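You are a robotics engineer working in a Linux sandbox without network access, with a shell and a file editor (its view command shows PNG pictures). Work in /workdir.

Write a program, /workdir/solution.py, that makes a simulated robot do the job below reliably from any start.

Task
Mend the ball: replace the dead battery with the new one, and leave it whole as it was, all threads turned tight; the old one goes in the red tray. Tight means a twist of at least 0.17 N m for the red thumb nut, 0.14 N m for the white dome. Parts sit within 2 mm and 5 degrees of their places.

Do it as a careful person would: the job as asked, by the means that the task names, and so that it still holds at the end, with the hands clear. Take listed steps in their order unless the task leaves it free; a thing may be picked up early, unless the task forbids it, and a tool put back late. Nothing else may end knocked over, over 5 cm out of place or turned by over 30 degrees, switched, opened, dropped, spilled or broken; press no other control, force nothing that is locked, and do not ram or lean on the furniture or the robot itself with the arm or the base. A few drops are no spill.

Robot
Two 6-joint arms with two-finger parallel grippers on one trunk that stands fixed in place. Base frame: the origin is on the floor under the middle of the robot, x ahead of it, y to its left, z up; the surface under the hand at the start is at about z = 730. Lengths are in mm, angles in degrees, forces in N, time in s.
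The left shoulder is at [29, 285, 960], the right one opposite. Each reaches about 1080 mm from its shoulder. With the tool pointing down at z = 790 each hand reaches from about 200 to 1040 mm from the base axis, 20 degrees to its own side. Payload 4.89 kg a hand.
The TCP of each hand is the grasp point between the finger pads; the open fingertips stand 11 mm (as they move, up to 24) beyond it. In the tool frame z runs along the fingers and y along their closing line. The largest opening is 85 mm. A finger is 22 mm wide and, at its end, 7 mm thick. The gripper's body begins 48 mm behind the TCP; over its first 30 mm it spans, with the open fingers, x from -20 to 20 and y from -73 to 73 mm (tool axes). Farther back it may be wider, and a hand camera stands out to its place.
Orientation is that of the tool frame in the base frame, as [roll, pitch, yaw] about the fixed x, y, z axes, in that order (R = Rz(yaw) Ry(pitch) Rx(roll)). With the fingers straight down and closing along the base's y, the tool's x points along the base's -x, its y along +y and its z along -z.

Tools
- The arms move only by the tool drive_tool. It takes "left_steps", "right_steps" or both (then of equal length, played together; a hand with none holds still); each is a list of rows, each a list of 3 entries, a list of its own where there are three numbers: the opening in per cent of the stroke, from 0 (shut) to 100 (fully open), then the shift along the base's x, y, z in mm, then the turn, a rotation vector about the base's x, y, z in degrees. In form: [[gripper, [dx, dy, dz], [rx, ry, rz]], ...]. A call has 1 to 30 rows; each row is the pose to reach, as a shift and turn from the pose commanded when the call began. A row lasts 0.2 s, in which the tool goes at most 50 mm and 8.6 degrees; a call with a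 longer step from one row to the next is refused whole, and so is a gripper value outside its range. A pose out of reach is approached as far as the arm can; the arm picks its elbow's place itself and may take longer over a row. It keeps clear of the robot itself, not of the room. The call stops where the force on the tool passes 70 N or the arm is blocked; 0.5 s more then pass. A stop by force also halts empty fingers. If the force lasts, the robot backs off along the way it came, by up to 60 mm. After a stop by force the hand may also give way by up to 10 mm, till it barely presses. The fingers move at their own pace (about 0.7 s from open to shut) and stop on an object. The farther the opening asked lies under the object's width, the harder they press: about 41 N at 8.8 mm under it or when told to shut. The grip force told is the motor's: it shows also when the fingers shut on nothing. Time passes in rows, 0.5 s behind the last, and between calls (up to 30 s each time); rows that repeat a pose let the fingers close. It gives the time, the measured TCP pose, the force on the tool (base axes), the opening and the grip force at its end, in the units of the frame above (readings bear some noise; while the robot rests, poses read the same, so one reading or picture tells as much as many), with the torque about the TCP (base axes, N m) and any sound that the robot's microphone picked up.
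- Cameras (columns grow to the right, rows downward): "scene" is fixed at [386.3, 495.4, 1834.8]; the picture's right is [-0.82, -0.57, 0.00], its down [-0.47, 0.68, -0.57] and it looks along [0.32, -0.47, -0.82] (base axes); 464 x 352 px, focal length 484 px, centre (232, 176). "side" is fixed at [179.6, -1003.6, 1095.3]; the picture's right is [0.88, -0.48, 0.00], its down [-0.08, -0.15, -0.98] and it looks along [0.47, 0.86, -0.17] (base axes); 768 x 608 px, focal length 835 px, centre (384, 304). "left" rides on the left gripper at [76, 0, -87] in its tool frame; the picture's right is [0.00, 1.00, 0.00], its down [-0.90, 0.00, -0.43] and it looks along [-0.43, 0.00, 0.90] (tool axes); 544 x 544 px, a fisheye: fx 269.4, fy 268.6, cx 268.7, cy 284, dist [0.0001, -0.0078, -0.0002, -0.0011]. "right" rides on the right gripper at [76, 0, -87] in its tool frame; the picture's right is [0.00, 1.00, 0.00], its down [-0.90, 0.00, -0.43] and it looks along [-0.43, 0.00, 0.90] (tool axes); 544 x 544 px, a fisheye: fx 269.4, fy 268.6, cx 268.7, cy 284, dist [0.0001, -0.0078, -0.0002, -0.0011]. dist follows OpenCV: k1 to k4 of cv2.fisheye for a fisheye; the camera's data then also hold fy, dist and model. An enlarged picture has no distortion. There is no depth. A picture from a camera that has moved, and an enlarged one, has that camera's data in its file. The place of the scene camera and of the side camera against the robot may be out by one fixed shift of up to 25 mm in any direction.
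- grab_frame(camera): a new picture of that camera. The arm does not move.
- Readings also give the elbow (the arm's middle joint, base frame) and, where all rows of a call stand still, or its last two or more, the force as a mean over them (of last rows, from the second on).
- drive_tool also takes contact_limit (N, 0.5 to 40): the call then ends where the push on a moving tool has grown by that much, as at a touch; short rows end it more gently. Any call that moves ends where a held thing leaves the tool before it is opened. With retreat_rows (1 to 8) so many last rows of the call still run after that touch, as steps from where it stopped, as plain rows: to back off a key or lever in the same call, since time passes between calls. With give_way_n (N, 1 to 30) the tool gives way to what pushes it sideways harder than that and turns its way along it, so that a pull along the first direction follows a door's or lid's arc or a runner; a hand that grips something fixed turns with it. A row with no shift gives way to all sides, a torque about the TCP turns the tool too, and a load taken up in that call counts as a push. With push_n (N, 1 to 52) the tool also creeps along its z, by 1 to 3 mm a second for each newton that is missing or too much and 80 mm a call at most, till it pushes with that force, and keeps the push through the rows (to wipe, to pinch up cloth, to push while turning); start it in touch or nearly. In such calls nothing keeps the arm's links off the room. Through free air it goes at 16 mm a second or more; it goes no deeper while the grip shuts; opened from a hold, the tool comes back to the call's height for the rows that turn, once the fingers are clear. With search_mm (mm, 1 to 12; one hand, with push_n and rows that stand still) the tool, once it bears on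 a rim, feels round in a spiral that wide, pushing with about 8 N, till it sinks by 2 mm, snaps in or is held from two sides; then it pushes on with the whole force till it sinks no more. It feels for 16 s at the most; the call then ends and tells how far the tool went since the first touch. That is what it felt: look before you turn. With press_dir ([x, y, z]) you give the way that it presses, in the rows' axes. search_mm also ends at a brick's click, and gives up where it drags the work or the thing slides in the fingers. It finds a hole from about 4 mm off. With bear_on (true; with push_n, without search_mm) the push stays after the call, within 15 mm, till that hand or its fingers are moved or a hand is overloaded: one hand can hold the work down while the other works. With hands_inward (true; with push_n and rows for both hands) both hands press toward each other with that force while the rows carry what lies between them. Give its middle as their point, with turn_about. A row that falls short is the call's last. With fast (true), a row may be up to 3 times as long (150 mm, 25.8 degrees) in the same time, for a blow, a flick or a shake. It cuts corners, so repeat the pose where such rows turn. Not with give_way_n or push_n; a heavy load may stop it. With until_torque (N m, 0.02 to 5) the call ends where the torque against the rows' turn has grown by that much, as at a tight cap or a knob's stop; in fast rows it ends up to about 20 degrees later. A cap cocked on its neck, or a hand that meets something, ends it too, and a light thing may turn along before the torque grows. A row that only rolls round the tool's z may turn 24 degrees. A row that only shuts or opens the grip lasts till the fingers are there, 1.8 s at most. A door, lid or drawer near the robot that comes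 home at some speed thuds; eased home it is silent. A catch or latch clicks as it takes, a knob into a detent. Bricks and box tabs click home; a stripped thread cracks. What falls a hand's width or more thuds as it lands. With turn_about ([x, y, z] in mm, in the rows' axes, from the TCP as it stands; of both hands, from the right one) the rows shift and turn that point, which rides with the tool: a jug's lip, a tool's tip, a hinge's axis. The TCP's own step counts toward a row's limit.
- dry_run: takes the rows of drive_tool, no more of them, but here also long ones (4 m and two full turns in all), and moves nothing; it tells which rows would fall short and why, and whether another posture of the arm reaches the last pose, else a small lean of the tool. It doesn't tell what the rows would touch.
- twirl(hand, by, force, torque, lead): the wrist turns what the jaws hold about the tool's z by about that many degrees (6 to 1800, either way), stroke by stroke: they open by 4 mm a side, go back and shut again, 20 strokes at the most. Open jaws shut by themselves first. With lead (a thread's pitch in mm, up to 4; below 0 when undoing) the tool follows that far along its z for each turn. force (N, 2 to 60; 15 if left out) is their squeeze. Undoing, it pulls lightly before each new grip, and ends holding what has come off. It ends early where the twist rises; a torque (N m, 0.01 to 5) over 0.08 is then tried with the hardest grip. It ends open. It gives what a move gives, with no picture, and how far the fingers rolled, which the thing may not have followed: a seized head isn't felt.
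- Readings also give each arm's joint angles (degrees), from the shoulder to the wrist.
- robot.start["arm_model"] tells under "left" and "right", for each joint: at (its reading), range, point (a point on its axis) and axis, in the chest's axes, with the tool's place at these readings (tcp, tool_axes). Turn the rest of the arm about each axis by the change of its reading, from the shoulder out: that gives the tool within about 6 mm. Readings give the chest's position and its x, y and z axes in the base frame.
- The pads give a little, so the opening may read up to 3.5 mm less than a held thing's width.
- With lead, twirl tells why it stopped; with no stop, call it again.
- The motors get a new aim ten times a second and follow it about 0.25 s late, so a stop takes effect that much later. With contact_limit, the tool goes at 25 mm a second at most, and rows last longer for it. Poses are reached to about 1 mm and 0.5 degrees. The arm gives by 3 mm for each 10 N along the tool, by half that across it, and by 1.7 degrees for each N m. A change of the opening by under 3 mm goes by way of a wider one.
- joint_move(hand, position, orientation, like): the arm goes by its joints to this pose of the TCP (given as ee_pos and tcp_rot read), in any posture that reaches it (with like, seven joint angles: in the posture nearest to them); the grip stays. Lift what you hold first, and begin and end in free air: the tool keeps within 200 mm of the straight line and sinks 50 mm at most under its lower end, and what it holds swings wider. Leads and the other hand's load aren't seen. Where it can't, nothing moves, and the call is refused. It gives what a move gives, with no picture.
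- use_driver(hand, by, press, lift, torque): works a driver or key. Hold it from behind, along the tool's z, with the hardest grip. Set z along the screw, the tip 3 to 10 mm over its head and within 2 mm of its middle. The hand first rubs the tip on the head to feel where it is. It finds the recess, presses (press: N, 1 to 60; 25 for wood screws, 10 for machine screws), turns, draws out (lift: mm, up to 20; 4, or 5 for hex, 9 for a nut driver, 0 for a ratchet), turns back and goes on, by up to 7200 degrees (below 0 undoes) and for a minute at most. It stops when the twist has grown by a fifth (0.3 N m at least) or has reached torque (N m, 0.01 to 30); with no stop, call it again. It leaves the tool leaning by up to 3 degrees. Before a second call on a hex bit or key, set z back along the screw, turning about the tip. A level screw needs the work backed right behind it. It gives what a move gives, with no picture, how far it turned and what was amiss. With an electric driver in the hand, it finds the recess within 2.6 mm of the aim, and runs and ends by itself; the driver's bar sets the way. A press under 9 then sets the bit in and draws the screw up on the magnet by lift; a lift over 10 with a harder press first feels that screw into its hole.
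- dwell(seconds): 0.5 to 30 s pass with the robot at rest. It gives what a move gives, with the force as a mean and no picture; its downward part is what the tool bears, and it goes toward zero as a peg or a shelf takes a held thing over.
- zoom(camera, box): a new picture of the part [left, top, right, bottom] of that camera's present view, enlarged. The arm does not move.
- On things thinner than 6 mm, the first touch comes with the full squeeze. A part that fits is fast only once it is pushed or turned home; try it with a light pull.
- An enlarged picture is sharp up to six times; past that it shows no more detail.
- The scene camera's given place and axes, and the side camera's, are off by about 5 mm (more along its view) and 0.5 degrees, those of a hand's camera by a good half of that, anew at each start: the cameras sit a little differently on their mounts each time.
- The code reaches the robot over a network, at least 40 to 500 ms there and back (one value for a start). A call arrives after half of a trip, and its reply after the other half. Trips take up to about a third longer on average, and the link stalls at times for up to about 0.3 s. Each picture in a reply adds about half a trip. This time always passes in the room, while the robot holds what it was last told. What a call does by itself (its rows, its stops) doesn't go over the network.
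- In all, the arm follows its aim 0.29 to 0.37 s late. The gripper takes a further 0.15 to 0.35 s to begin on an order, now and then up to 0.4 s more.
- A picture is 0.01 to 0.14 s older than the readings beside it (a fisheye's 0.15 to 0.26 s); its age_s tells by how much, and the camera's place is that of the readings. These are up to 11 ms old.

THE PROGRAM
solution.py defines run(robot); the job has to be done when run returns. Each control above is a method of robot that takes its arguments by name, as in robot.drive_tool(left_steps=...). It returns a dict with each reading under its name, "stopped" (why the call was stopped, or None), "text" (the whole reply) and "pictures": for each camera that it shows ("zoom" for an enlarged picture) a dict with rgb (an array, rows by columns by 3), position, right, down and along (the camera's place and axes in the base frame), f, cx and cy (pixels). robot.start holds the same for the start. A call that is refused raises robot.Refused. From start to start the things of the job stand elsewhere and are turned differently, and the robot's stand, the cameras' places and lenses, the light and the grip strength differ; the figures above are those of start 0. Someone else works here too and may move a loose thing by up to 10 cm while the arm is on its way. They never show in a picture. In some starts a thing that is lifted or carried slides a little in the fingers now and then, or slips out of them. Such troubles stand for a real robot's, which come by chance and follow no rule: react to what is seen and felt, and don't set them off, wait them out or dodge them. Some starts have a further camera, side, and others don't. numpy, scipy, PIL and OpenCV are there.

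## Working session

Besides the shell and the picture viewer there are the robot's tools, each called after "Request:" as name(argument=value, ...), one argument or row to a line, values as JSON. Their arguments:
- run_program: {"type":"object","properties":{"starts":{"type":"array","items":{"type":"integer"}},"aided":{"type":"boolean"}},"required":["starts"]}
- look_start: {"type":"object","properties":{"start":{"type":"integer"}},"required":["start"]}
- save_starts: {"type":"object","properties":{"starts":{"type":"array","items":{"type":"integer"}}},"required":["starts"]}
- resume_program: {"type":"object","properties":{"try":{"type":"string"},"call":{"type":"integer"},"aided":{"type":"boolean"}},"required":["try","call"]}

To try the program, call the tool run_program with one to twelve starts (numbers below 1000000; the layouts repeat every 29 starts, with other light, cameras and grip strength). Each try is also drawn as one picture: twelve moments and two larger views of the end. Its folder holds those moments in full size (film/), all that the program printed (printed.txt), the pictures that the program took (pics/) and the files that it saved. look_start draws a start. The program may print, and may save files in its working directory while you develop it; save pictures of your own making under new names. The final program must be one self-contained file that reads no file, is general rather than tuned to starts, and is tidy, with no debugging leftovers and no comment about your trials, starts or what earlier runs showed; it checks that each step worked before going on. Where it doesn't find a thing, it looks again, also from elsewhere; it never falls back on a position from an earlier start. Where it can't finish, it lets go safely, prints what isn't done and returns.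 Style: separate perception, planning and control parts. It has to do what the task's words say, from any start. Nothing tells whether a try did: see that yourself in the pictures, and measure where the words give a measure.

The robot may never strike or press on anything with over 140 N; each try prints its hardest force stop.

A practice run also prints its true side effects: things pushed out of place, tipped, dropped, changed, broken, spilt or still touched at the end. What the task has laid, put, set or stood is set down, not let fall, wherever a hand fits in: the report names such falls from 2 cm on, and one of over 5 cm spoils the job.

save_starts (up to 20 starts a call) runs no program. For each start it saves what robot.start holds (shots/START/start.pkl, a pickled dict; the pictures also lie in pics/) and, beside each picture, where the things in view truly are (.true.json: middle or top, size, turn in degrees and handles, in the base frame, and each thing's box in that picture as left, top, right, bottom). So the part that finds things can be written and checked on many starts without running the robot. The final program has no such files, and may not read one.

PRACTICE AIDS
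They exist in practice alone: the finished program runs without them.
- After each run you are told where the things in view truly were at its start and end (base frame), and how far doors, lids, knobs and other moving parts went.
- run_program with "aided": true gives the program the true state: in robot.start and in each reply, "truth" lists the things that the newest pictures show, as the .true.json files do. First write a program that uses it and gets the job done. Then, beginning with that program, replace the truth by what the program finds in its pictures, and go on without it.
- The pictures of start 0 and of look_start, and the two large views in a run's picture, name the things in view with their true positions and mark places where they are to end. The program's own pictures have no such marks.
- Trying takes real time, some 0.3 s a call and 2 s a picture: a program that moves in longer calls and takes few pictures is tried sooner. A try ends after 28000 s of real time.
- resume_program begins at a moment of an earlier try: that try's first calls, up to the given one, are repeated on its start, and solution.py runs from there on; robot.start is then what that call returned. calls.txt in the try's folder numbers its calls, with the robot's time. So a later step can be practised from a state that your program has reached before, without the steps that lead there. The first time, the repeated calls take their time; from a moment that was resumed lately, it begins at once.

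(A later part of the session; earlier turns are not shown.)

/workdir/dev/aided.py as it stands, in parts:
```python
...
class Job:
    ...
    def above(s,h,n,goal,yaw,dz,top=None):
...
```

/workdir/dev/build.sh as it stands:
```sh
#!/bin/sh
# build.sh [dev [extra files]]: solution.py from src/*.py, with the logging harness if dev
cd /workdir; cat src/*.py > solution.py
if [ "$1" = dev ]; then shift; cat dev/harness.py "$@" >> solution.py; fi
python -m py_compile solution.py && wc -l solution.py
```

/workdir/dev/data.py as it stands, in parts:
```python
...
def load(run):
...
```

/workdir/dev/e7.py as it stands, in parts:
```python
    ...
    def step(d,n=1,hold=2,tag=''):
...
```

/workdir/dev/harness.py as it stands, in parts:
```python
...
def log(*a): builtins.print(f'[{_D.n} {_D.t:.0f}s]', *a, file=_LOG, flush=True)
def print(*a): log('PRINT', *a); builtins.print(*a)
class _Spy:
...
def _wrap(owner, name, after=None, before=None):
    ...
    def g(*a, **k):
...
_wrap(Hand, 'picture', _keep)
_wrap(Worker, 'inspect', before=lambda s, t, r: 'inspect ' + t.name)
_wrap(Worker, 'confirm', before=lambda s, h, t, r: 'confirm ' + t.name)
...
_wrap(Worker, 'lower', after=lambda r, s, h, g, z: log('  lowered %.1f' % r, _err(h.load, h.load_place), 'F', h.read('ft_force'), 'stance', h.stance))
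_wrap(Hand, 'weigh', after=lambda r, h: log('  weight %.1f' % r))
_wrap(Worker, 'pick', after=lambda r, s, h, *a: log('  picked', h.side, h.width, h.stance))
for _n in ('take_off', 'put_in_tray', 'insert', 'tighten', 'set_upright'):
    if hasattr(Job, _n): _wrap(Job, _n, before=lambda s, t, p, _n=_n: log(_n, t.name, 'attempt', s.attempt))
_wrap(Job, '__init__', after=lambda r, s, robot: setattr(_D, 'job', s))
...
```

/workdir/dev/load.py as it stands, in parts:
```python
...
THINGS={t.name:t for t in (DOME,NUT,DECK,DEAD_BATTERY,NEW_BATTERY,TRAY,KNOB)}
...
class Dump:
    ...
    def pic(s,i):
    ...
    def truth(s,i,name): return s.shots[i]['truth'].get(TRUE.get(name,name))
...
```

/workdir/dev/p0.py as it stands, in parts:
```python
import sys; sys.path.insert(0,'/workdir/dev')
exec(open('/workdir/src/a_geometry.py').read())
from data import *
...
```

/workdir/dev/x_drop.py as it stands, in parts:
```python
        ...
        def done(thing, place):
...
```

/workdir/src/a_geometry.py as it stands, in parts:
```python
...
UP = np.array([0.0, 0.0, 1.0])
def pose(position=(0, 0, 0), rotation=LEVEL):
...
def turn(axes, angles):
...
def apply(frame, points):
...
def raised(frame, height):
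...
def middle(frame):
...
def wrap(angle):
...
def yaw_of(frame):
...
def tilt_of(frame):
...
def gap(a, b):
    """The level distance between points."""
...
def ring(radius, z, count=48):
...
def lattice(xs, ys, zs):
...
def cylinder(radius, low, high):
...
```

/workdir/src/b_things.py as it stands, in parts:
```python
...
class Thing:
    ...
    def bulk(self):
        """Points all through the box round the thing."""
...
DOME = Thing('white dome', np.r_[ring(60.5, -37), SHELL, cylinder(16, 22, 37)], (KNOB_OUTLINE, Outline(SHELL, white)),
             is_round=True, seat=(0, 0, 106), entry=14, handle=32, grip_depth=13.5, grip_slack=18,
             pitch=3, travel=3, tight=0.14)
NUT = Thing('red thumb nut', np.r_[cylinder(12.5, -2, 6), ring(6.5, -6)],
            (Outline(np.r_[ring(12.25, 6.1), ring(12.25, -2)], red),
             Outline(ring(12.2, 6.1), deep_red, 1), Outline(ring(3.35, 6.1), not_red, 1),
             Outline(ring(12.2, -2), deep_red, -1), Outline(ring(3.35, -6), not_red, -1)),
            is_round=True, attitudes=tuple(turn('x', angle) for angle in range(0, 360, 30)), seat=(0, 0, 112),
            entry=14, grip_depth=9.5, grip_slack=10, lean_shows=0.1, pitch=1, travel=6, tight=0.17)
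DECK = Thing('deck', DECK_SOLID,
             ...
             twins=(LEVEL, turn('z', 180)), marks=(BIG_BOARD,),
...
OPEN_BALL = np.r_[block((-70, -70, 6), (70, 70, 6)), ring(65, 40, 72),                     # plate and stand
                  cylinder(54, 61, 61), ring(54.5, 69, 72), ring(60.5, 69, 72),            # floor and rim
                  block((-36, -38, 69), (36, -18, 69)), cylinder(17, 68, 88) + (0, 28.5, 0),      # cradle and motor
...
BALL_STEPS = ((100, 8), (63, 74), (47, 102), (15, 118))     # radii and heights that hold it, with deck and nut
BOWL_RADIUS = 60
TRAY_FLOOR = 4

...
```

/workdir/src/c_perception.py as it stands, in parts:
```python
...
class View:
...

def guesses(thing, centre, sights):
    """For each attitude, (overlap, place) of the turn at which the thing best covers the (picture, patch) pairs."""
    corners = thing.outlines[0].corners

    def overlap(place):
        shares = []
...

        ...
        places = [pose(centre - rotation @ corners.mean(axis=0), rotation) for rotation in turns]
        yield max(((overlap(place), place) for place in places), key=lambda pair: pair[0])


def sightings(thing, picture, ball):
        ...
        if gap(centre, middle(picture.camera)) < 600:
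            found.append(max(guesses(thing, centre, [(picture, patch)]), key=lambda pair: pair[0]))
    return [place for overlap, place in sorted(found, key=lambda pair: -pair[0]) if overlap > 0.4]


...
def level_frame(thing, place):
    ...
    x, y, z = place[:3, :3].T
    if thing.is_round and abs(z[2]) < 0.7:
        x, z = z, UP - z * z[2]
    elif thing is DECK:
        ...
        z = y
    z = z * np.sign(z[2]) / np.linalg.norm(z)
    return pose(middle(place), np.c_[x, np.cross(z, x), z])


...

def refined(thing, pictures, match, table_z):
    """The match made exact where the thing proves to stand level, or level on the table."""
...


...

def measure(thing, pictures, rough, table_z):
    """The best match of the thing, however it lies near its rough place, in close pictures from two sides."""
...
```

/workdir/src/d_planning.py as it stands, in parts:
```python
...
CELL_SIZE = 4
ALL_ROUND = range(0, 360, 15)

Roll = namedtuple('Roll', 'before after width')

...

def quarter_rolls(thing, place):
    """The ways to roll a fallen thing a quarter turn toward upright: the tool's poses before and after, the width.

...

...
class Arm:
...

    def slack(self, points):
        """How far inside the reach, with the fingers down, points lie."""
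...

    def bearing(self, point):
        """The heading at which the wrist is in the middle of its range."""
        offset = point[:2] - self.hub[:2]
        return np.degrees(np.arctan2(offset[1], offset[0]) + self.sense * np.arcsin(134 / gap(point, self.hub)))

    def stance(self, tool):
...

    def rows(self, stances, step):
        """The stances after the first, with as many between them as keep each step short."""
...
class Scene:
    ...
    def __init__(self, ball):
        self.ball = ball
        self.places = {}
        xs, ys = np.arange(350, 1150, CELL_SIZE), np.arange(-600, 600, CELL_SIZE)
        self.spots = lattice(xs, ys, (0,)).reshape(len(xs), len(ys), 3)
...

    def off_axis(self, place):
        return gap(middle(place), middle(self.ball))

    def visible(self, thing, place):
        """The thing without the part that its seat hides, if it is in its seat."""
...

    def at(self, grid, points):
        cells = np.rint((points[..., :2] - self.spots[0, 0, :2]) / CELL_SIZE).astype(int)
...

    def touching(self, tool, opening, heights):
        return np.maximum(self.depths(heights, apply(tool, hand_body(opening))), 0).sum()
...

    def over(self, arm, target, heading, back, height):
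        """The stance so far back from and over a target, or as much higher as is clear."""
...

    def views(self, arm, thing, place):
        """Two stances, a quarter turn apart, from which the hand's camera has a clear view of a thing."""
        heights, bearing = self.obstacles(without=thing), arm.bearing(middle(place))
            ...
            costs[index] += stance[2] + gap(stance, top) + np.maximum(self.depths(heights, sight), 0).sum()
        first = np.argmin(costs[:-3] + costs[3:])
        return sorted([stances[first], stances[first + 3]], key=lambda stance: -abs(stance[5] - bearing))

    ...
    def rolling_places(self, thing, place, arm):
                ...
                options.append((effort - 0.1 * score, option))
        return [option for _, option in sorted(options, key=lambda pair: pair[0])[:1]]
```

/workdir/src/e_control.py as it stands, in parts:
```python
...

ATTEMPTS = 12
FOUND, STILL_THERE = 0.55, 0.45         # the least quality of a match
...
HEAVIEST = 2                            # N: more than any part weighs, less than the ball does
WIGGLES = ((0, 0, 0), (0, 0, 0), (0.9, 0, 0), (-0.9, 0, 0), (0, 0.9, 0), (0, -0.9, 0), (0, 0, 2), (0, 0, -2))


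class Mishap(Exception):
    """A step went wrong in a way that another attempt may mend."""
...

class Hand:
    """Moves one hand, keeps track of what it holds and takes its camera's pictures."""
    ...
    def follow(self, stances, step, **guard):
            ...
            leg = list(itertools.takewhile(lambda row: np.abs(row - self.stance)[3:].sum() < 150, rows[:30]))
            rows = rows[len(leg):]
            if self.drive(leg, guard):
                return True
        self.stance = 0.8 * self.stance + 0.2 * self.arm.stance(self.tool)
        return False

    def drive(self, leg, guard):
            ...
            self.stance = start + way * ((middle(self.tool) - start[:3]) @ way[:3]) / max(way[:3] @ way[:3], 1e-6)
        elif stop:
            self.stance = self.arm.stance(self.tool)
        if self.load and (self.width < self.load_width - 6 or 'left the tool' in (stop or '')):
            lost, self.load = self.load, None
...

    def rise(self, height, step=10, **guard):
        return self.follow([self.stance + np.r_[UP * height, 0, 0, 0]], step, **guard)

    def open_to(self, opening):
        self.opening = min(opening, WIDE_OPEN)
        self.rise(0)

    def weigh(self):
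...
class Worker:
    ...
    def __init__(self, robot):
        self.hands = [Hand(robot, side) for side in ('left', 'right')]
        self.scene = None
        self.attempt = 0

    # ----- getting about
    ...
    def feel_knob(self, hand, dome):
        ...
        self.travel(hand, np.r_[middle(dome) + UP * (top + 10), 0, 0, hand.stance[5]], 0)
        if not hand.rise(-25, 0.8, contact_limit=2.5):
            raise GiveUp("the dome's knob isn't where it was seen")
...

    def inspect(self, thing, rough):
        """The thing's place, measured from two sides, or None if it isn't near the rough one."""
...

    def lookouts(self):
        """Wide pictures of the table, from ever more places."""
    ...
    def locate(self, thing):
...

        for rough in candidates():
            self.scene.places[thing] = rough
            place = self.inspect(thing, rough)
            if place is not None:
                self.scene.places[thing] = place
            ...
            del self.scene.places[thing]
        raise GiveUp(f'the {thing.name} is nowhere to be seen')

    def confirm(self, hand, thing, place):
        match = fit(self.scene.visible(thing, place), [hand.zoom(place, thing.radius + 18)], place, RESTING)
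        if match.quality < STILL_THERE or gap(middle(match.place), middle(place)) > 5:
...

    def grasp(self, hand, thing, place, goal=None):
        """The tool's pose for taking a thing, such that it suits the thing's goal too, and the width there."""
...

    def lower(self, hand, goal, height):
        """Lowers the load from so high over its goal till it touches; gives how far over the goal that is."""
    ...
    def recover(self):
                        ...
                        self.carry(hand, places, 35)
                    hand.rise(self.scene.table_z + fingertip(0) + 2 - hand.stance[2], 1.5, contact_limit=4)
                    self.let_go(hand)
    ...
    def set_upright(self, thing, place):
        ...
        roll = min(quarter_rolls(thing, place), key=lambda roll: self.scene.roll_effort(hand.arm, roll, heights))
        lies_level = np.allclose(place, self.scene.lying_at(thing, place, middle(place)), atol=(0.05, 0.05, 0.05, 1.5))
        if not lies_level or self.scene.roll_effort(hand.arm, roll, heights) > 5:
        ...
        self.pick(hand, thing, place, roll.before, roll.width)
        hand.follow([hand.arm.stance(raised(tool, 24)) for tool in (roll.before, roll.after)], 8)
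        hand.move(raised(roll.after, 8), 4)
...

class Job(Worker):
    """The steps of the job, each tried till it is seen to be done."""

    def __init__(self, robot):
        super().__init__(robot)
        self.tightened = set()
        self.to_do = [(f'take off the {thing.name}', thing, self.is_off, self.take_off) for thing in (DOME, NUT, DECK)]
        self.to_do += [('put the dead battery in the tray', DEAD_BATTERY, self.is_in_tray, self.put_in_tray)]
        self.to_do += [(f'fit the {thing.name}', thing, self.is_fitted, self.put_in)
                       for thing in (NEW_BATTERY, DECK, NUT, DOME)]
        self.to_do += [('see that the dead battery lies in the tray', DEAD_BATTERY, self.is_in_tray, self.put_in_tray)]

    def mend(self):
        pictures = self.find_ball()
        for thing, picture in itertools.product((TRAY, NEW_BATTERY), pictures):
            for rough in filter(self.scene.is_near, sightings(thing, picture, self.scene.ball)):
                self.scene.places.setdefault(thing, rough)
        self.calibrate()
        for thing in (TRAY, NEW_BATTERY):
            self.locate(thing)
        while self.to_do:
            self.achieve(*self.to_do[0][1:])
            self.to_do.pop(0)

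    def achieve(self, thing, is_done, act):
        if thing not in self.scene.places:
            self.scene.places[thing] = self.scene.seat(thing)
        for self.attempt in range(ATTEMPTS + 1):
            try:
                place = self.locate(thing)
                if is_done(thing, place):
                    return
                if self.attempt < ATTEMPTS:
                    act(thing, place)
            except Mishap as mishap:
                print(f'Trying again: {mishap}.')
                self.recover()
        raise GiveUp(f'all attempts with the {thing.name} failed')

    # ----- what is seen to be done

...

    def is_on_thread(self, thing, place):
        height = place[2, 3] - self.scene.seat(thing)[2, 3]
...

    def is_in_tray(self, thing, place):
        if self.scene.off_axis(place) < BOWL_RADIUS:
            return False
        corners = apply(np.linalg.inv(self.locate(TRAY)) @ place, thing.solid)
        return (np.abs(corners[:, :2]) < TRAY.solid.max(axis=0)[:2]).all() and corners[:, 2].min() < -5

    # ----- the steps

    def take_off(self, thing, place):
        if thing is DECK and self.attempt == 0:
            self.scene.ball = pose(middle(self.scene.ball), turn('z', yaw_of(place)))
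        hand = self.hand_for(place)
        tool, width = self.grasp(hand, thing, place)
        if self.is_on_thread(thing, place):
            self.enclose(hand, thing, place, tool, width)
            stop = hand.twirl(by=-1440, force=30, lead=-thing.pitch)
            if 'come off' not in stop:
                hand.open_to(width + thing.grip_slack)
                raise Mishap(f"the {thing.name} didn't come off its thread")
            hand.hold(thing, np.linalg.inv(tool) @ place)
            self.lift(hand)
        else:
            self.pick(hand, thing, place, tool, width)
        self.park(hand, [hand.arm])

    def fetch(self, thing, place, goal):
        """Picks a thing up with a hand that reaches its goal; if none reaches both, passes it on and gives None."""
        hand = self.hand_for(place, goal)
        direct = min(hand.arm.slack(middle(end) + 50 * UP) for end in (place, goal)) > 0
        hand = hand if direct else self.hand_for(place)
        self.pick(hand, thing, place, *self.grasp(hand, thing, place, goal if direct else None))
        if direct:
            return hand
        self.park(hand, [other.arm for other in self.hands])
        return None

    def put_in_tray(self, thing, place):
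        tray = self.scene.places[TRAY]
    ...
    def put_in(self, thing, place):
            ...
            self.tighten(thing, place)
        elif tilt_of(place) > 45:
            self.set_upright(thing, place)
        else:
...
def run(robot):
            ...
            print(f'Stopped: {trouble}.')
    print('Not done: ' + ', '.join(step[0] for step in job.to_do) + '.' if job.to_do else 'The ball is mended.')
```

```bash
cd /workdir; cat > /tmp/v/ed.py <<'E'
def sub(path, old, new):
    s=open(path).read()
    assert s.count(old)==1, (path, s.count(old), old)
    open(path,'w').write(s.replace(old,new))
def between(path, first, after, new):
    s=open(path).read(); assert s.count(first)==1,(s.count(first),first); a=s.index(first); b=s.index(after,a) if after else len(s)
    open(path,'w').write(s[:a]+new+s[b:])
A,B,C,D,E=[f'/workdir/src/{n}.py' for n in ('a_geometry','b_things','c_perception','d_planning','e_control')]
E
cp /tmp/v/ed.py dev/ed.py; python - <<'E'
exec(open('/workdir/dev/ed.py').read())
between(C,'''    if thing.is_round and abs(z[2]) < 0.7:
        x, z = z, UP''','''    z = z * np.sign''','''    if thing.handle:
        return pose(middle(place), np.c_[y, -x, z])
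    if thing.is_round and abs(z[2]) < 0.7:
        x, z = z, UP - z * z[2]
    elif not thing.is_round and abs(x[2]) > 0.7:
        x, z = z, x
    elif abs(y[2]) > abs(z[2]):
        z = y
''')
sub(C,'''def refined(thing, pictures, match, table_z):''','''def visible(thing, place, ball):
    """The thing without the part that its seat hides, if it is in its seat."""
    if not thing.sunk or np.linalg.norm(middle(place) - apply(ball, thing.seat)) > 6 or abs(place[2, 2]) < 0.95:
        return thing
    bulk, *others = thing.outlines
    corners = np.maximum(bulk.corners, bulk.corners.min(axis=0) + thing.sunk * UP)
    return replace(thing, outlines=(bulk._replace(corners=corners), *others))


def refined(thing, pictures, match, table_z):''')
between(C,'def measure(thing',None,'''def measure(thing, pictures, rough, ball):
    """The best match of the thing, however it lies near its rough place, in close pictures from two sides."""
    starts, sights, matches, table_z = [rough], [], [], ball[2, 3]
    for picture in pictures if thing is not DOME else ():
        centre, scale = picture.project(middle(rough)), picture.scale(middle(rough))
        sights += [(picture, patch) for patch in patches(picture, thing, rough[2, 3])
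                   if gap(centroid(patch), centre) < 30 * scale][:1]
    if len(sights) == len(pictures):
        starts += [place for _, place in guesses(thing, triangulate(sights), sights)[:6]]
    for start in starts:
        seen = visible(thing, start, ball)
        matches.append(refined(seen, pictures, fit(seen, pictures, start, ANYHOW), table_z))
    best = max(matches, key=lambda match: match.quality - 0.05 * max(table_z - foot(thing, match.place), 0))
    return best._replace(place=right_way_round(thing, pictures, best.place))
''')
between(C,'def guesses(thing','    def overlap(place)','''def guesses(thing, centre, sights):
    """(overlap, place) for each attitude, turned so that it best covers the (picture, patch) pairs; the best first."""
    corners, found = thing.outlines[0].corners, []

''')
sub(C,'''        yield max(((overlap(place), place) for place in places), key=lambda pair: pair[0])
''','''        found.append(max(((overlap(place), place) for place in places), key=lambda pair: pair[0]))
    return sorted(found, key=lambda pair: -pair[0])
''')
sub(C,'''found.append(max(guesses(thing, centre, [(picture, patch)]), key=lambda pair: pair[0]))''','''found.append(guesses(thing, centre, [(picture, patch)])[0])''')

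# ---------------- planning
between(D,"Roll = namedtuple",'def quarter_rolls','''PALM = np.r_[lattice((-20, 20), (-20, 0, 20), (-48,)), CAMERA + lattice(*[(-22, 0, 22)] * 3),       # with the wrist
             ring(42, -90, 12), ring(45, -145, 12), lattice((-50, 50), range(-150, 151, 50), (-200, -290))]

Grasp = namedtuple('Grasp', 'tool width oddness', defaults=[0])
Roll = namedtuple('Roll', 'before after width')


def tool_at(stance):
    return pose(stance[:3], turn('xyz', stance[3:]) @ DOWN)


def hand_body(opening):
    """Points all over the fingers, palm, camera and wrist, in the tool's frame."""
    fingers = [(x, side * y, fingertip(opening) - back)
               for x, side, back in lattice((-11, 0, 11), (-1, 1), (0, 8, 16, 25, 33, 48, 57, 70))
               for y in (opening / 2, finger_span(opening, back))]
    return np.r_[fingers, PALM]


def grasps(thing, place):
    """The ways to take a thing from above. The plain ones, square on and across its middle, have no oddness."""
    frame = level_frame(thing, place)
    on_edge = thing is NUT and abs(place[2, 2]) < 0.7
    all_round = thing.is_round and not on_edge
    for angle in ALL_ROUND if all_round else range(0, 360, 180 if thing.handle else 90):
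        square = frame @ pose(rotation=turn('z', angle))
        points = apply(np.linalg.inv(square) @ place, thing.solid)
        low, high = points.min(axis=0), points.max(axis=0)
        width, top = thing.handle or high[1] - low[1], 4 if on_edge else high[2]
        leeway = 6 if thing.is_round or thing.handle else high[0] - 5
        for share, pitch, less in lattice(np.arange(-3, 4) / 3, (0, 20, -20, 40, -40), (0, 4)):
            entry = square @ pose((share * leeway, 0, top), turn('y', pitch) @ DOWN)
            depth, lean = thing.grip_depth - less, np.radians(abs(pitch))
            oddness = 12 * abs(share) + abs(pitch) / 3 + 2 * less + 10 * (angle % 180 > 0 and not all_round)
            if top - depth * np.cos(lean) - 11 * np.sin(lean) > low[2] + 1.5:
                yield Grasp(entry @ pose(UP * (depth - fingertip(width))), width, oddness and oddness + 15)


def clearance(grasp, slack, points):
    """How near the open fingers come to any of the points on their way in; below zero where they would hit one."""
    x, y, z = np.abs(apply(np.linalg.inv(grasp.tool @ pose(UP * 999)), points)).T
    back = fingertip(grasp.width) + z - 999
    return np.max([x - 11, grasp.width / 2 - y, y - finger_span(grasp.width + slack, back), -back], axis=0).min()


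def alike(tool, other):
    """Whether two poses put the fingers in about the same place."""
    return np.linalg.norm(middle(tool) - middle(other)) < 5 and np.abs(np.diag(tool.T @ other)[:3]).min() > 0.95


''')
sub(D,'''    x, y, z = np.abs(apply(np.linalg.inv(grasp.tool @ pose(UP * 999)), points)).T
    back = fingertip(grasp.width) + z - 999
    return np.max([x - 11, grasp.width / 2 - y, y - finger_span(grasp.width + slack, back), -back], axis=0).min()
''','''    x, y, z = apply(np.linalg.inv(grasp.tool), points).T
    back, aside = fingertip(grasp.width) - z, np.abs(y)
    outside = [np.abs(x) - 11, grasp.width / 2 - aside, aside - finger_span(grasp.width + slack, back), -back]
    return np.max(outside, axis=0).min()
''')
between(D,'    def slack(self, points):','    def bearing(self','''    def slack(self, points, along=-UP):
        """How far inside the reach points lie, for fingers that point this way."""
        wrist = points - 242 * along
        bearing = np.radians(self.bearing(wrist))
        ahead = np.stack([np.cos(bearing), np.sin(bearing), 0 * bearing], axis=-1)
        link = np.cross(along, np.cross(UP, ahead))
        forearm = wrist - 100 * link / np.linalg.norm(link, axis=-1, keepdims=True) - self.hub
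        return np.sqrt(815 ** 2 - forearm[..., 2] ** 2) - 2 - (forearm * ahead).sum(axis=-1)

    def tool_slack(self, tool):
        return self.slack(middle(tool), tool[:3, 2])

    def within_reach(self, stance):
        outward = (stance[:2] - self.hub[:2]) / gap(stance, self.hub)
        return np.r_[stance[:2] + outward * min(self.tool_slack(tool_at(stance)), 0), stance[2:]]

''')
sub(D,'''    def bearing(self, point):
        """The heading at which the wrist is in the middle of its range."""
        offset = point[:2] - self.hub[:2]
        return np.degrees(np.arctan2(offset[1], offset[0]) + self.sense * np.arcsin(134 / gap(point, self.hub)))
''','''    def bearing(self, points):
        """The heading at which the wrist is in the middle of its range."""
        offset, distance = points - self.hub, np.maximum(gap(points, self.hub), 134)
        return np.degrees(np.arctan2(offset[..., 1], offset[..., 0]) + self.sense * np.arcsin(134 / distance))
''')
sub(D,'''    def rows(self, stances, step):''','''    def strain(self, tool):
        """How ill a pose suits the arm: a little by how far it turns the wrist, wholly if it is past a limit."""
        swing, lean = abs(self.swing(tool)), 180 - tilt_of(tool)
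        return swing / 10 + TOO_MUCH * (swing + lean / 2 > 168 or self.tool_slack(tool) < 0)

    def rows(self, stances, step):''')
sub(D,'''ALL_ROUND = range(0, 360, 15)

''','''ALL_ROUND = range(0, 360, 15)
TOO_MUCH = 1e4
''')
between(D,'    def visible(self, thing','    def at(self','''    def lies_level(self, thing, place, height=0):
        return tilt_of(level_frame(thing, place)) < 5 and abs(foot(thing, place) - self.table_z - height) < 3

    def lies_free(self, thing, place):
        """Whether a thing lies on the table itself, on or over nothing else."""
        return self.lies_level(thing, place) and not self.at(self.relief(without=thing), apply(place, thing.solid)).any()

''')
between(D,'    def touching(self','    def over(self','''    def touching(self, tool, body, heights):
        return np.maximum(self.depths(heights, apply(tool, body)), 0).sum()

    def best_grasp(self, arm, thing, place, goal=None, plain=False):
        """The grasp that leaves the fingers room, hasn't failed, is least odd and suits the thing's goal too."""
        heights = self.obstacles(without=thing)
        clutter = np.concatenate([(self.spots + UP * (self.table_z + self.surroundings[..., None])).reshape(-1, 3),
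                                  apply(self.ball, OPEN_BALL),
                                  *(apply(at, other.solid) for other, at in self.places.items() if other is not thing)])
        clutter = clutter[gap(clutter, middle(place)) < 90]
        moves = [np.eye(4)] if goal is None or thing.is_round else [np.eye(4), goal @ np.linalg.inv(place)]
        best, least = None, np.inf
        for grasp in sorted(grasps(thing, place), key=lambda grasp: grasp.oddness):
            if grasp.oddness >= least or (plain and grasp.oddness):
                break
            cost = (grasp.oddness + 15 * max(2.5 - clearance(grasp, thing.grip_slack, clutter), 0)
                    + 50 * sum(alike(grasp.tool, tool) for tool in self.failed_grasps)
                    + sum(arm.strain(move @ grasp.tool) + self.touching(move @ grasp.tool, PALM, heights)
                          for move in moves))
            best, least = (grasp, cost) if cost < least else (best, least)
        return best

    def roll_effort(self, arm, roll, heights):
        """Zero for a roll that touches nothing, lies well within reach and leans across the arm."""
        body, tools = hand_body(roll.width + 20), (roll.before, roll.after)
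        return (sum(self.touching(tool, body, heights) + max(40 - arm.tool_slack(tool), 0) for tool in tools)
                + max(abs(abs(arm.swing(roll.before)) - 90) - 20, 0))

    def route(self, start, goal, body, margin, heights, step):
        """Stances that take a body up, over all on its way by a margin, and down to the goal; it turns upright."""
        upright, line = (1, 1, 1, 0, 0, 1), [start]
        for one, other in itertools.pairwise((start, start * upright, goal * upright, goal)):
            count = int(max(gap(one, other) / step, np.abs(other - one)[3:].sum() / ROW_TURN)) + 1
            line = np.r_[line, np.linspace(one, other, 3 * count + 1)[1:]]
        lifts = [margin + self.depths(heights, apply(tool_at(stance), body)).max() for stance in line]
        floor = ndimage.maximum_filter1d(line[:, 2] + np.maximum(lifts, 0), 7)
        line[:, 2] = np.minimum(np.maximum.accumulate(floor), np.maximum.accumulate(floor[::-1])[::-1])
        return [*line[::3], goal]

''')
sub(D,'''        self.places = {}
''','''        self.places, self.failed_grasps = {}, []
''')
sub(D,'''    def views(self, arm, thing, place):
        """Two stances, a quarter turn apart, from which the hand's camera has a clear view of a thing."""''','''    def views(self, arm, thing, place, rank):
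        """Two stances, a quarter turn apart, with the clearest view of a thing, or with a view of lower rank."""''')
sub(D,'''        first = np.argmin(costs[:-3] + costs[3:])
''','''        first = np.roll(np.argsort(costs[:-3] + costs[3:]), -rank)[0]
''')
sub(D,'''        return [option for _, option in sorted(options, key=lambda pair: pair[0])[:1]]
''','''        least = min((cost for cost, _ in options), default=0)
        return [option for cost, option in options if cost < least + 1]
''')

# ---------------- control
sub(E,'ATTEMPTS = 12','ATTEMPTS = 16')
sub(E,'''class Hand:''','''class Unseen(GiveUp):
    """A thing is in none of the pictures, or lies under another."""


class Hand:''')
sub(E,'''            rows = rows[len(leg):]
            if self.drive(leg, guard):
                return True
''','''            if self.drive(leg, guard):
                return True
            rows = self.arm.rows([self.stance, *rows[len(leg):]], step)
''')
sub(E,'''        elif stop:
            self.stance = self.arm.stance(self.tool)
''','''        elif stop or not alike(tool_at(self.stance), self.tool):       # the robot goes on from where it got to
            self.stance = self.arm.stance(self.tool)
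''')
E
grep -n "alike" src/*.py
```

```text
src/d_planning.py:59:def alike(tool, other):
src/d_planning.py:236:                    + 50 * sum(alike(grasp.tool, tool) for tool in self.failed_grasps)
src/e_control.py:86:        elif stop or not alike(tool_at(self.stance), self.tool):       # the robot goes on from where it got to
```

```bash
cd /workdir; python - <<'E'
exec(open('/workdir/dev/ed.py').read())
sub(E,'''        elif stop or not alike(tool_at(self.stance), self.tool):       # the robot goes on from where it got to
            self.stance = self.arm.stance(self.tool)
''','''        elif stop or np.abs(self.arm.stance(self.tool) - self.stance).max() > 4:        # the arm didn't get there
            self.stance = self.arm.stance(self.tool)
''')
sub(E,'''class Unseen(GiveUp):
    """A thing is in none of the pictures, or lies under another."""''','''class Hidden(GiveUp):
    """A thing is in none of the pictures, or lies under another."""''')
sub(E,'''    def rise(self, height, step=10, **guard):
        return self.follow([self.stance + np.r_[UP * height, 0, 0, 0]], step, **guard)
''','''    def shift(self, way, step=10, **guard):
        return self.follow([self.stance + np.r_[way, 0, 0, 0]], step, **guard)
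''')
sub(E,'        self.rise(0)\n','        self.follow([self.stance], 10)\n')
sub(E,'hand.rise(-25, 0.8','hand.shift(-25 * UP, 0.8')
sub(E,'''        self.scene = None
        self.attempt = 0
''','''        self.scene = None
''')
between(E,'    def inspect(self','    def lookouts','''    def inspect(self, thing, rough, rank):
        """The thing's place, measured from two sides, or None if it isn't near the rough one."""
        hand, pictures = self.hand_for(rough), []
        for stance in self.scene.views(hand.arm, thing, rough, rank):
            self.travel(hand, stance, WIDE_OPEN)
            pictures.append(hand.zoom(rough, 1.1 * thing.radius + 18))
        match = measure(thing, pictures, rough, self.scene.ball)
        return match.place if match.quality > FOUND else None

''')
sub(E,'''        for rough in candidates():
            self.scene.places[thing] = rough
            place = self.inspect(thing, rough)
''','''        for rank, rough in enumerate(candidates()):
            self.scene.places[thing] = rough
            place = self.inspect(thing, rough, rank)
''')
sub(E,'''raise GiveUp(f'the {thing.name} is nowhere to be seen')''','''raise Hidden(f'the {thing.name} is nowhere to be seen')''')
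sub(E,'''fit(self.scene.visible(thing, place), [hand''','''fit(visible(thing, place, self.scene.ball), [hand''')
between(E,'    def grasp(self','    def lower(self','''    def plan_grasp(self, hand, thing, place, goal=None):
        if self.scene.is_under_deck(thing, place):
            raise Hidden(f'the {thing.name} lies under the deck')
        grasp = self.scene.best_grasp(hand.arm, thing, place, goal)
        if hand.arm.tool_slack(grasp.tool) < 0:
            raise GiveUp(f'the {thing.name} is out of reach')
        return grasp

    def enclose(self, hand, thing, place, grasp):
        """Brings the open fingers round a thing, seeing on the way that it is still there."""
        self.travel(hand, hand.arm.stance(self.scene.approach(thing, grasp)), grasp.width + thing.grip_slack)
        self.confirm(hand, thing, place)
        if hand.move(grasp.tool, 3, contact_limit=6):
            self.back_out(hand, thing, grasp, f'the fingers met something on their way round the {thing.name}')
        self.confirm(hand, thing, place)

    def back_out(self, hand, thing, grasp, reason):
        """Leaves a grasp that has failed, and shuns it from now on."""
        self.scene.failed_grasps.append(grasp.tool)
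        hand.open_to(grasp.width + thing.grip_slack)
        hand.move(self.scene.approach(thing, grasp), 4)
        raise Mishap(reason)

    def pick(self, hand, thing, place, grasp):
        self.enclose(hand, thing, place, grasp)
        hand.open_to(0)
        if abs(hand.width - grasp.width + 1) > 3.5:
            self.back_out(hand, thing, grasp, f'the fingers missed the {thing.name}')
        self.lift(hand, thing, place, grasp)

    def lift(self, hand, thing, place, grasp):
        """Draws a gripped thing off its place; puts it back if it is caught or brings the ball along."""
        hand.hold(thing, np.linalg.inv(grasp.tool) @ place)
        start, way = hand.stance, UP if self.scene.is_in_ball(place) else -grasp.tool[:3, 2]
        if hand.shift(thing.entry * way, 3, contact_limit=12) or hand.weigh() > HEAVIEST:
            hand.follow([start], 1.5)
            self.let_go(hand)
            self.back_out(hand, thing, grasp, f'the {thing.name} is caught')

    def carry(self, hand, goals, height):
        """Holds the load so high over whichever of the goals suits the hand best, and gives that goal."""
        heights, to_tool = self.scene.obstacles(without=hand.load) + 2, np.linalg.inv(hand.grip)
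        body = hand_body(hand.load_width + hand.load.grip_slack)
        goal = min(goals, key=lambda goal: hand.arm.strain(goal @ to_tool)
                   + self.scene.touching(goal @ to_tool, body, heights))
        self.travel(hand, hand.arm.stance(raised(goal, height) @ to_tool))
        return goal

''')
sub(E,'''hand.rise(self.scene.table_z + fingertip(0) + 2 - hand.stance[2], 1.5, contact_limit=4)''','''hand.shift((self.scene.table_z - hand.stance[2]) * UP, 1.5, contact_limit=4)''')
between(E,'''        lies_level = np.allclose''','''        hand.follow([hand.arm.stance(raised(tool, 24))''','''        if not self.scene.lies_level(thing, place) or self.scene.roll_effort(hand.arm, roll, heights) > 5:
            self.pick(hand, thing, place, self.plan_grasp(hand, thing, place))
            self.glance(hand)
            self.put_down(hand, self.scene.rolling_places(thing, hand.load_place, hand.arm))
            return
        self.pick(hand, thing, place, Grasp(roll.before, roll.width))
''')
between(E,'class Job(Worker):','    def is_on_thread','''class Job(Worker):
    """The steps of the job, each tried till it is seen to be done."""

    def __init__(self, robot):
        super().__init__(robot)
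        self.tightened = set()
        self.removals = {thing: Step(f'take off the {thing.name}', thing, self.scene_clear_of, self.take_off)
                         for thing in (DOME, NUT, DECK)}
        self.fittings = {thing: Step(f'fit the {thing.name}', thing, self.is_fitted, self.put_in)
                         for thing in (NEW_BATTERY, DECK, NUT, DOME)}
        discard = Step('put the dead battery in the tray', DEAD_BATTERY, self.is_in_tray, self.put_in_tray)
        self.to_do = [*self.removals.values(), discard, *self.fittings.values(),
                      discard._replace(name='see that the dead battery lies in the tray')]

    def mend(self):
        self.survey()
        self.take_step()
        self.look_inside()
        while self.to_do:
            try:
                self.take_step()
            except Hidden:
                if self.to_do[0].thing is not NUT or not self.scene.has_deck_on:
                    raise
                print('The nut may lie under the deck, so that comes off.')
                refit = [] if self.fittings[DECK] in self.to_do else [self.fittings[DECK]]
                self.to_do[:0] = [self.removals[DECK], self.removals[NUT], *refit]

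    def survey(self):
        pictures = self.find_ball()
        for thing, picture in itertools.product((TRAY, NEW_BATTERY), pictures):
            for rough in filter(self.scene.is_near, sightings(thing, picture, self.scene.ball)):
                self.scene.places.setdefault(thing, rough)
        self.calibrate()
        for thing in (TRAY, NEW_BATTERY):
            self.locate(thing)

    def look_inside(self):
        """Finds how the open ball is turned, and so where its parts are."""
        self.scene.places[DECK] = self.scene.seat(DECK)
        self.scene.turn_ball_to(self.locate(DECK))
        self.scene.places.update({thing: self.scene.seat(thing) for thing in (NUT, DEAD_BATTERY)})

    def take_step(self):
        _, thing, is_done, act = self.to_do[0]
        for attempts_left in range(ATTEMPTS, -1, -1):
            try:
                place = self.locate(thing)
                if is_done(thing, place):
                    del self.to_do[0]
                    return
                if attempts_left:
                    act(thing, place)
            except Mishap as mishap:
                print(f'Trying again: {mishap}.')
                self.recover()
        raise GiveUp(f'all attempts with the {thing.name} failed')

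    # ----- what is seen to be done

    def is_off(self, thing, place):
        return self.scene.lies_free(thing, place)

''')
sub(E,'self.scene_clear_of','self.is_off')
sub(E,'''WIGGLES = ((0, 0, 0), (0, 0, 0), (0.9, 0, 0), (-0.9, 0, 0), (0, 0.9, 0), (0, -0.9, 0), (0, 0, 2), (0, 0, -2))
''','''WIGGLES = ((0, 0, 0), (0, 0, 0), (0.9, 0, 0), (-0.9, 0, 0), (0, 0.9, 0), (0, -0.9, 0), (0, 0, 2), (0, 0, -2))

Step = namedtuple('Step', 'name thing is_done act')
''')
between(E,'    def is_in_tray','    def put_in_tray','''    def is_in_tray(self, thing, place):
        if self.scene.is_in_ball(place):
            return False
        points = apply(np.linalg.inv(self.locate(TRAY)) @ place, thing.solid)
        inside = (np.abs(points) < TRAY.solid.max(axis=0))[:, :2].all()
        return inside and self.scene.lies_level(thing, place, TRAY_FLOOR)

    # ----- the steps

    def take_off(self, thing, place):
        if thing is DECK and self.is_seated(thing, place):
            self.scene.turn_ball_to(place)
        hand = self.hand_for(place)
        grasp = self.plan_grasp(hand, thing, place)
        if self.is_on_thread(thing, place):
            self.enclose(hand, thing, place, grasp)
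            if 'come off' not in hand.twirl(by=-1440, force=30, lead=-thing.pitch):
                self.back_out(hand, thing, grasp, f"the {thing.name} didn't come off its thread")
            self.lift(hand, thing, place, grasp)
        else:
            self.pick(hand, thing, place, grasp)
        self.park(hand, [hand.arm])

    def fetch(self, thing, place, goal):
        """Gives the hand that holds a thing squarely and reaches its goal; or moves the thing on, and gives None."""
        hand = self.hand_for(place, goal)
        direct = min(hand.arm.slack(middle(end) + 50 * UP) for end in (place, goal)) > 0
        hand = hand if direct else self.hand_for(place)
        grasp = self.plan_grasp(hand, thing, place, goal if direct else None)
        self.pick(hand, thing, place, grasp)
        if direct and not grasp.oddness:
            return hand
        self.park(hand, [hand.arm] if direct else [other.arm for other in self.hands])
        return None

''')
sub(E,'''        elif tilt_of(place) > 45:
''','''        elif tilt_of(place) > 45 and not thing.handle:
''')
sub(E,'''        tool, width = self.grasp(hand, thing, place)
        self.enclose(hand, thing, place, tool, width)
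        stop = hand.twirl(by=1440, force=20, lead=thing.pitch, torque=thing.tight + TIGHTER)
        hand.open_to(width + thing.grip_slack)
''','''        grasp = self.plan_grasp(hand, thing, place)
        self.enclose(hand, thing, place, grasp)
        stop = hand.twirl(by=1440, force=20, lead=thing.pitch, torque=thing.tight + TIGHTER)
        hand.open_to(grasp.width + thing.grip_slack)
''')
sub(E,"', '.join(step[0] for step","', '.join(step.name for step")

sub(D,'''    def lies_level(self''','''    def is_in_ball(self, place):
        return self.off_axis(place) < BOWL_RADIUS and place[2, 3] > self.table_z + BOWL_FLOOR

    @property
    def has_deck_on(self):
        return DECK in self.places and self.is_in_ball(self.places[DECK])

    def is_under_deck(self, thing, place):
        return thing is NUT and self.has_deck_on and self.is_in_ball(place) and place[2, 3] < foot(DECK, self.places[DECK])

    def lies_level(self''')
sub(D,'''    def off_axis(self, place):''','''    def turn_ball_to(self, deck):
        self.ball = pose(middle(self.ball), turn('z', yaw_of(deck)))

    def off_axis(self, place):''')
sub(D,'''    def best_grasp(self, arm, thing, place, goal=None, plain=False):
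        """The grasp that leaves the fingers room, hasn't failed, is least odd and suits the thing's goal too."""
        heights = self.obstacles(without=thing)
''','''    def failures(self, tool):
        return sum(alike(tool, failed) for failed in self.failed_grasps)

    def best_grasp(self, arm, thing, place, goal):
        """The grasp that leaves the fingers room, hasn't failed, is least odd and suits the thing's goal too."""
        heights = self.obstacles(without=thing)
        in_seat = tilt_of(place) < 10 and np.linalg.norm(middle(place) - middle(self.seat(thing))) < thing.travel + 4
''')
sub(D,'(plain and grasp.oddness)','(in_seat and grasp.oddness)')
sub(D,'''                    + 50 * sum(alike(grasp.tool, tool) for tool in self.failed_grasps)
''','''                    + 50 * self.failures(grasp.tool)
''')
sub(D,'''    def roll_effort(self, arm, roll, heights):
        """Zero for a roll that touches nothing, lies well within reach and leans across the arm."""''','''    def approach(self, thing, grasp):
        """Where the hand starts to feel its way to a grasp: back along the fingers, till they are over all else."""
        body, heights = hand_body(grasp.width + thing.grip_slack), self.obstacles(without=thing)
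        tools = [grasp.tool @ pose(UP * -(thing.grip_depth + back)) for back in range(14, 70, 6)]
        return min(tools, key=lambda tool: self.touching(tool, body, heights))

    def roll_effort(self, arm, roll, heights):
        """Zero for a roll that touches nothing, lies well within reach, leans across the arm and hasn't failed."""''')
sub(D,'''                + max(abs(abs(arm.swing(roll.before)) - 90) - 20, 0))''','''                + max(abs(abs(arm.swing(roll.before)) - 90) - 20, 0) + 50 * self.failures(roll.before))''')
sub(B,'''BOWL_RADIUS = 60
''','''BOWL_RADIUS, BOWL_FLOOR = 60, 61
''')
sub(B,'cylinder(54, 61, 61), ring','cylinder(54, 61, 61), ring')
H='/workdir/dev/harness.py'
sub(H,"before=lambda s, t, r: 'inspect '","before=lambda s, t, r, k: 'inspect '")
sub(H,"log(_n, t.name, 'attempt', s.attempt))","log(_n, t.name))")
sub(H,"_wrap(Hand, 'weigh'","""_wrap(Worker, 'plan_grasp', after=lambda g, s, h, t, p, *a: (g.oddness or tilt_of(g.tool) < 170) and log('  grasp odd %.0f width %.0f' % (g.oddness, g.width), h.arm.stance(g.tool), 'in ball frame', apply(np.linalg.inv(s.scene.ball), middle(p))))
_drive0 = Hand.drive
def _drive1(h, leg, guard):
    r = _drive0(h, leg, guard); off = np.abs(h.arm.stance(h.tool) - leg[-1])
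    if not r and off.max() > 2.5: log('  SHORT', off, leg[-1])
    return r
Hand.drive = _drive1
_wrap(Hand, 'weigh'""")
E
dev/build.sh; python - <<'E'
exec(open('/workdir/dev/load.py').read())
import time
st=pickle.load(open('/workdir/shots/0/start.pkl','rb'))
# reach model against the arm model's forward kinematics
rng=np.random.default_rng(0)
for side in ('left','right'):
    m=st['arm_model'][side]; arm=Arm(st,side); errs=[]
    for _ in range(300):
        q=np.array(m['at'])+rng.uniform(-1,1,7)*[20,20,0,0,55,55,90]; q[3]=2; q[1]+=55; q[4]-=20
        T=pose(m['tcp'],np.array(m['tool_axes']).T)
        for j in range(6,-1,-1):
            R=Rotation.from_rotvec(np.array(m['axis'][j])*(q[j]-m['at'][j]),degrees=True).as_matrix(); p=np.array(m['point'][j])
            T=pose(p-R@p,R)@T
        T=pose(st['chest position'])@T
        if tilt_of(T)>110: errs.append(arm.tool_slack(T))
    print(side,len(errs),np.percentile(errs,[0,10,50,90,100]))
for t in (DOME,NUT,DECK,NEW_BATTERY,TRAY): print(t.name,len(t.solid),t.radius,t.solid.min(0),t.solid.max(0))
print(len(OPEN_BALL))
E
```

```text
1481 solution.py
left 273 [-4.93 -4.62 -4.14 -3.94 -3.88]
right 287 [-4.39 -4.17 -3.92 -3.76 -3.7 ]
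white dome 1472 60.50000000000001 [-60.5 -60.5 -37. ] [60.5 60.5 37. ]
red thumb nut 180 12.5 [-12.5 -12.5  -6. ] [12.5 12.5  6. ]
deck 940 44.10000000000001 [-44.1 -38.2  -8. ] [44.1 38.2  8. ]
new battery 490 32.5 [-31.5  -8.  -14. ] [31.5  8.  14. ]
red tray 1680 73.52720584926371 [-60.  -42.5 -14. ] [60.  42.5 14. ]
2285
```

```bash
cd /workdir; nproc
cat > dev/re2.py <<'E'
"""re2.py runprefix...: redoes all measure events; prints those that differ from the truth or from the old result"""
import sys,os,time
os.environ['OMP_NUM_THREADS']='1'; os.environ['OPENBLAS_NUM_THREADS']='1'
exec(open('/workdir/dev/load.py').read())
cv2.setNumThreads(1)
from multiprocessing import Pool
only=os.environ.get('ONLY')
def one(run):
    D=Dump(run); out=[]
    for e in D.events:
        if e['kind']!='measure' or (only and only not in e['thing']): continue
        th=THINGS[e['thing']]; i=e['pics'][-1]; t=D.truth(i,th.name); t0=time.process_time()
        m=measure(th,[D.pic(k) for k in e['pics']],e['guess'],D.shots[i]['ball'])
        err=middle(m.place)-t['centre'] if t else np.full(3,np.nan); old=middle(e['place'])-t['centre'] if t else err
        there=t and np.linalg.norm(middle(e['guess'])-t['centre'])<45
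        out.append((run,e['pics'],th.name,m.quality,e['q'],err,old,tilt_of(m.place),t and t['tilt'],there,time.process_time()-t0,0 if th.is_round or not t else wrap(yaw_of(m.place)-t['yaw'])))
    return out
runs=[os.path.basename(os.path.dirname(p)) for a in sys.argv[1:] for p in sorted(glob.glob(f'/workdir/runs/{a}*/dump.pkl'))]
R=[r for o in Pool(int(os.environ.get('J',os.cpu_count()))).map(one,runs,1) for r in o]
for r in R:
    run,pics,name,q,q0,err,old,tilt,tt,there,dt,dy=r
    good=np.abs(err).max()<2.2 and abs(tilt-tt)<7 and (abs(dy)<4 or name in('red tray','dead battery') or tt>60) if tt is not None else False
    if (q>.55)!=bool(there) or (q>.55 and not good): print(run,pics,name,'q %.2f (%.2f)'%(q,q0),'err',err,'old',old,'tilt %.0f/%s yaw %.0f'%(tilt,tt,dy),'there' if there else '')
for n in THINGS:
    S=[r for r in R if r[2]==n and r[9] and r[3]>.55]
    if S: print(n,len(S),'q min %.2f med %.2f'%(min(r[3] for r in S),np.median([r[3] for r in S])),'time %.1f'%np.mean([r[10] for r in S]),'abs err p95',np.percentile(np.abs([r[5] for r in S]),95,axis=0),'old',np.percentile(np.abs([r[6] for r in S]),95,axis=0))
E
time python dev/re2.py 022_start1 024 2>&1 | tail -60
```

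```text
2
024_start11 [69, 70] deck q 0.08 (0.08) err [ 0.22 42.31  1.16] old [ 0.22 42.31  1.16] tilt 11/0 yaw -0 there
024_start11 [108, 109] red thumb nut q 0.49 (0.49) err [-1.53  0.54  0.41] old [-1.53  0.54  0.41] tilt 81/90 yaw 0 there
024_start11 [111, 112] red thumb nut q 0.62 (0.53) err [ 1.08 -0.25  2.63] old [ 1.19 -0.9   0.48] tilt 143/90 yaw 0 there
024_start11 [114, 115] red thumb nut q 0.52 (0.52) err [-1.44  0.52  0.13] old [-1.44  0.52  0.13] tilt 81/90 yaw 0 there
024_start11 [117, 118] red thumb nut q 0.61 (0.52) err [ 1.04 -0.28  2.2 ] old [ 0.95 -0.8   0.41] tilt 142/90 yaw 0 there
024_start11 [120, 121] red thumb nut q 0.62 (0.52) err [ 0.99 -0.34  2.39] old [-1.25  0.33  0.39] tilt 142/90 yaw 0 there
024_start9 [59, 60] new battery q 0.00 (0.00) err [-1.48 -5.5  -0.2 ] old [-1.48 -5.5  -0.2 ] tilt 0/0 yaw 2 there
white dome 62 q min 0.71 med 0.77 time 0.2 abs err p95 [0.39 0.53 0.84] old [0.39 0.53 0.84]
red thumb nut 71 q min 0.61 med 0.95 time 1.2 abs err p95 [0.81 0.55 0.91] old [0.79 0.61 0.57]
deck 52 q min 0.76 med 0.87 time 1.2 abs err p95 [0.49 0.56 0.82] old [0.49 0.56 0.82]
dead battery 38 q min 0.70 med 0.89 time 1.0 abs err p95 [0.49 0.59 0.66] old [0.49 0.59 0.66]
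new battery 79 q min 0.79 med 0.95 time 0.8 abs err p95 [0.61 0.59 1.07] old [0.61 0.59 1.07]
red tray 38 q min 0.63 med 0.76 time 0.2 abs err p95 [0.31 0.41 1.11] old [0.31 0.41 1.11]
real	2m29.952s
user	4m37.603s
sys	0m11.265s
```

```bash
cd /workdir; python dev/story.py 024_start11 270 345 | head -30; python dev/show.py 024_start11 108 109 111 112
```

```text
271 measure nut [93, 94] q 0.93 [669.7 40. 736.3] err [-0.3 -0. 0.3] yaw 0.0 tilt 180.0/180
271 set_upright nut attempt 2
275 PRINT the fingers met something on their way round the nut.
281 measure nut [96, 97] q 0.92 [669.9 39.9 736.4] err [-0.1 -0.1 0.4] yaw 0.0 tilt 180.0/180
281 set_upright nut attempt 3
289 picked left 23.7 [673.1 54.4 767.4 -0.5 59.8 78.6]
299 measure nut [100, 101] q 0.78 [673.2 39.6 742.5] err [ 0.2 -0.4 0.5] yaw 0.0 tilt 90.0/90
299 set_upright nut attempt 4
307 picked left 24.6 [ 673.3 39.5 775.2 -0.1 -0. -100.1]
309 INJECT nut at [-89.1 66.3 98.9]
310 MOVED nut [722, 179, 824.0] -120.0 -> [721, 181, 742.0] -119.0 90
310 PRINT dropped nut.
315 measure nut [105, 106] q 0.00 [673.7 40. 756.3] err [ -47.3 -141. 14.3] yaw 0.0 tilt 90.0/90
320 measure nut [108, 109] q 0.49 [719.5 181.5 742.4] err [-1.5 0.5 0.4] yaw 0.0 tilt 80.6/90
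326 measure nut [111, 112] q 0.53 [722.2 180.1 742.5] err [ 1.2 -0.9 0.5] yaw 0.0 tilt 90.0/90
332 measure nut [114, 115] q 0.52 [719.6 181.5 742.1] err [-1.4 0.5 0.1] yaw 0.0 tilt 81.1/90
338 measure nut [117, 118] q 0.52 [722. 180.2 742.4] err [ 1. -0.8 0.4] yaw 0.0 tilt 90.0/90
344 measure nut [120, 121] q 0.52 [719.8 181.3 742.4] err [-1.2 0.3 0.4] yaw 0.0 tilt 79.3/90
108 inspect red thumb nut w 85.1 [709.6 206.9 833.3] [ -0.1  -0.2 -53.4]
109 inspect red thumb nut w 85.1 [704.5 171.6 832.8] [-0.1  0.1 36.4]
111 inspect red thumb nut w 85.1 [702.8 203.8 833.2] [ -0.2   0.2 -53.5]
112 inspect red thumb nut w 85.1 [698.8 167.5 833.1] [-0.   0.1 36. ]
```

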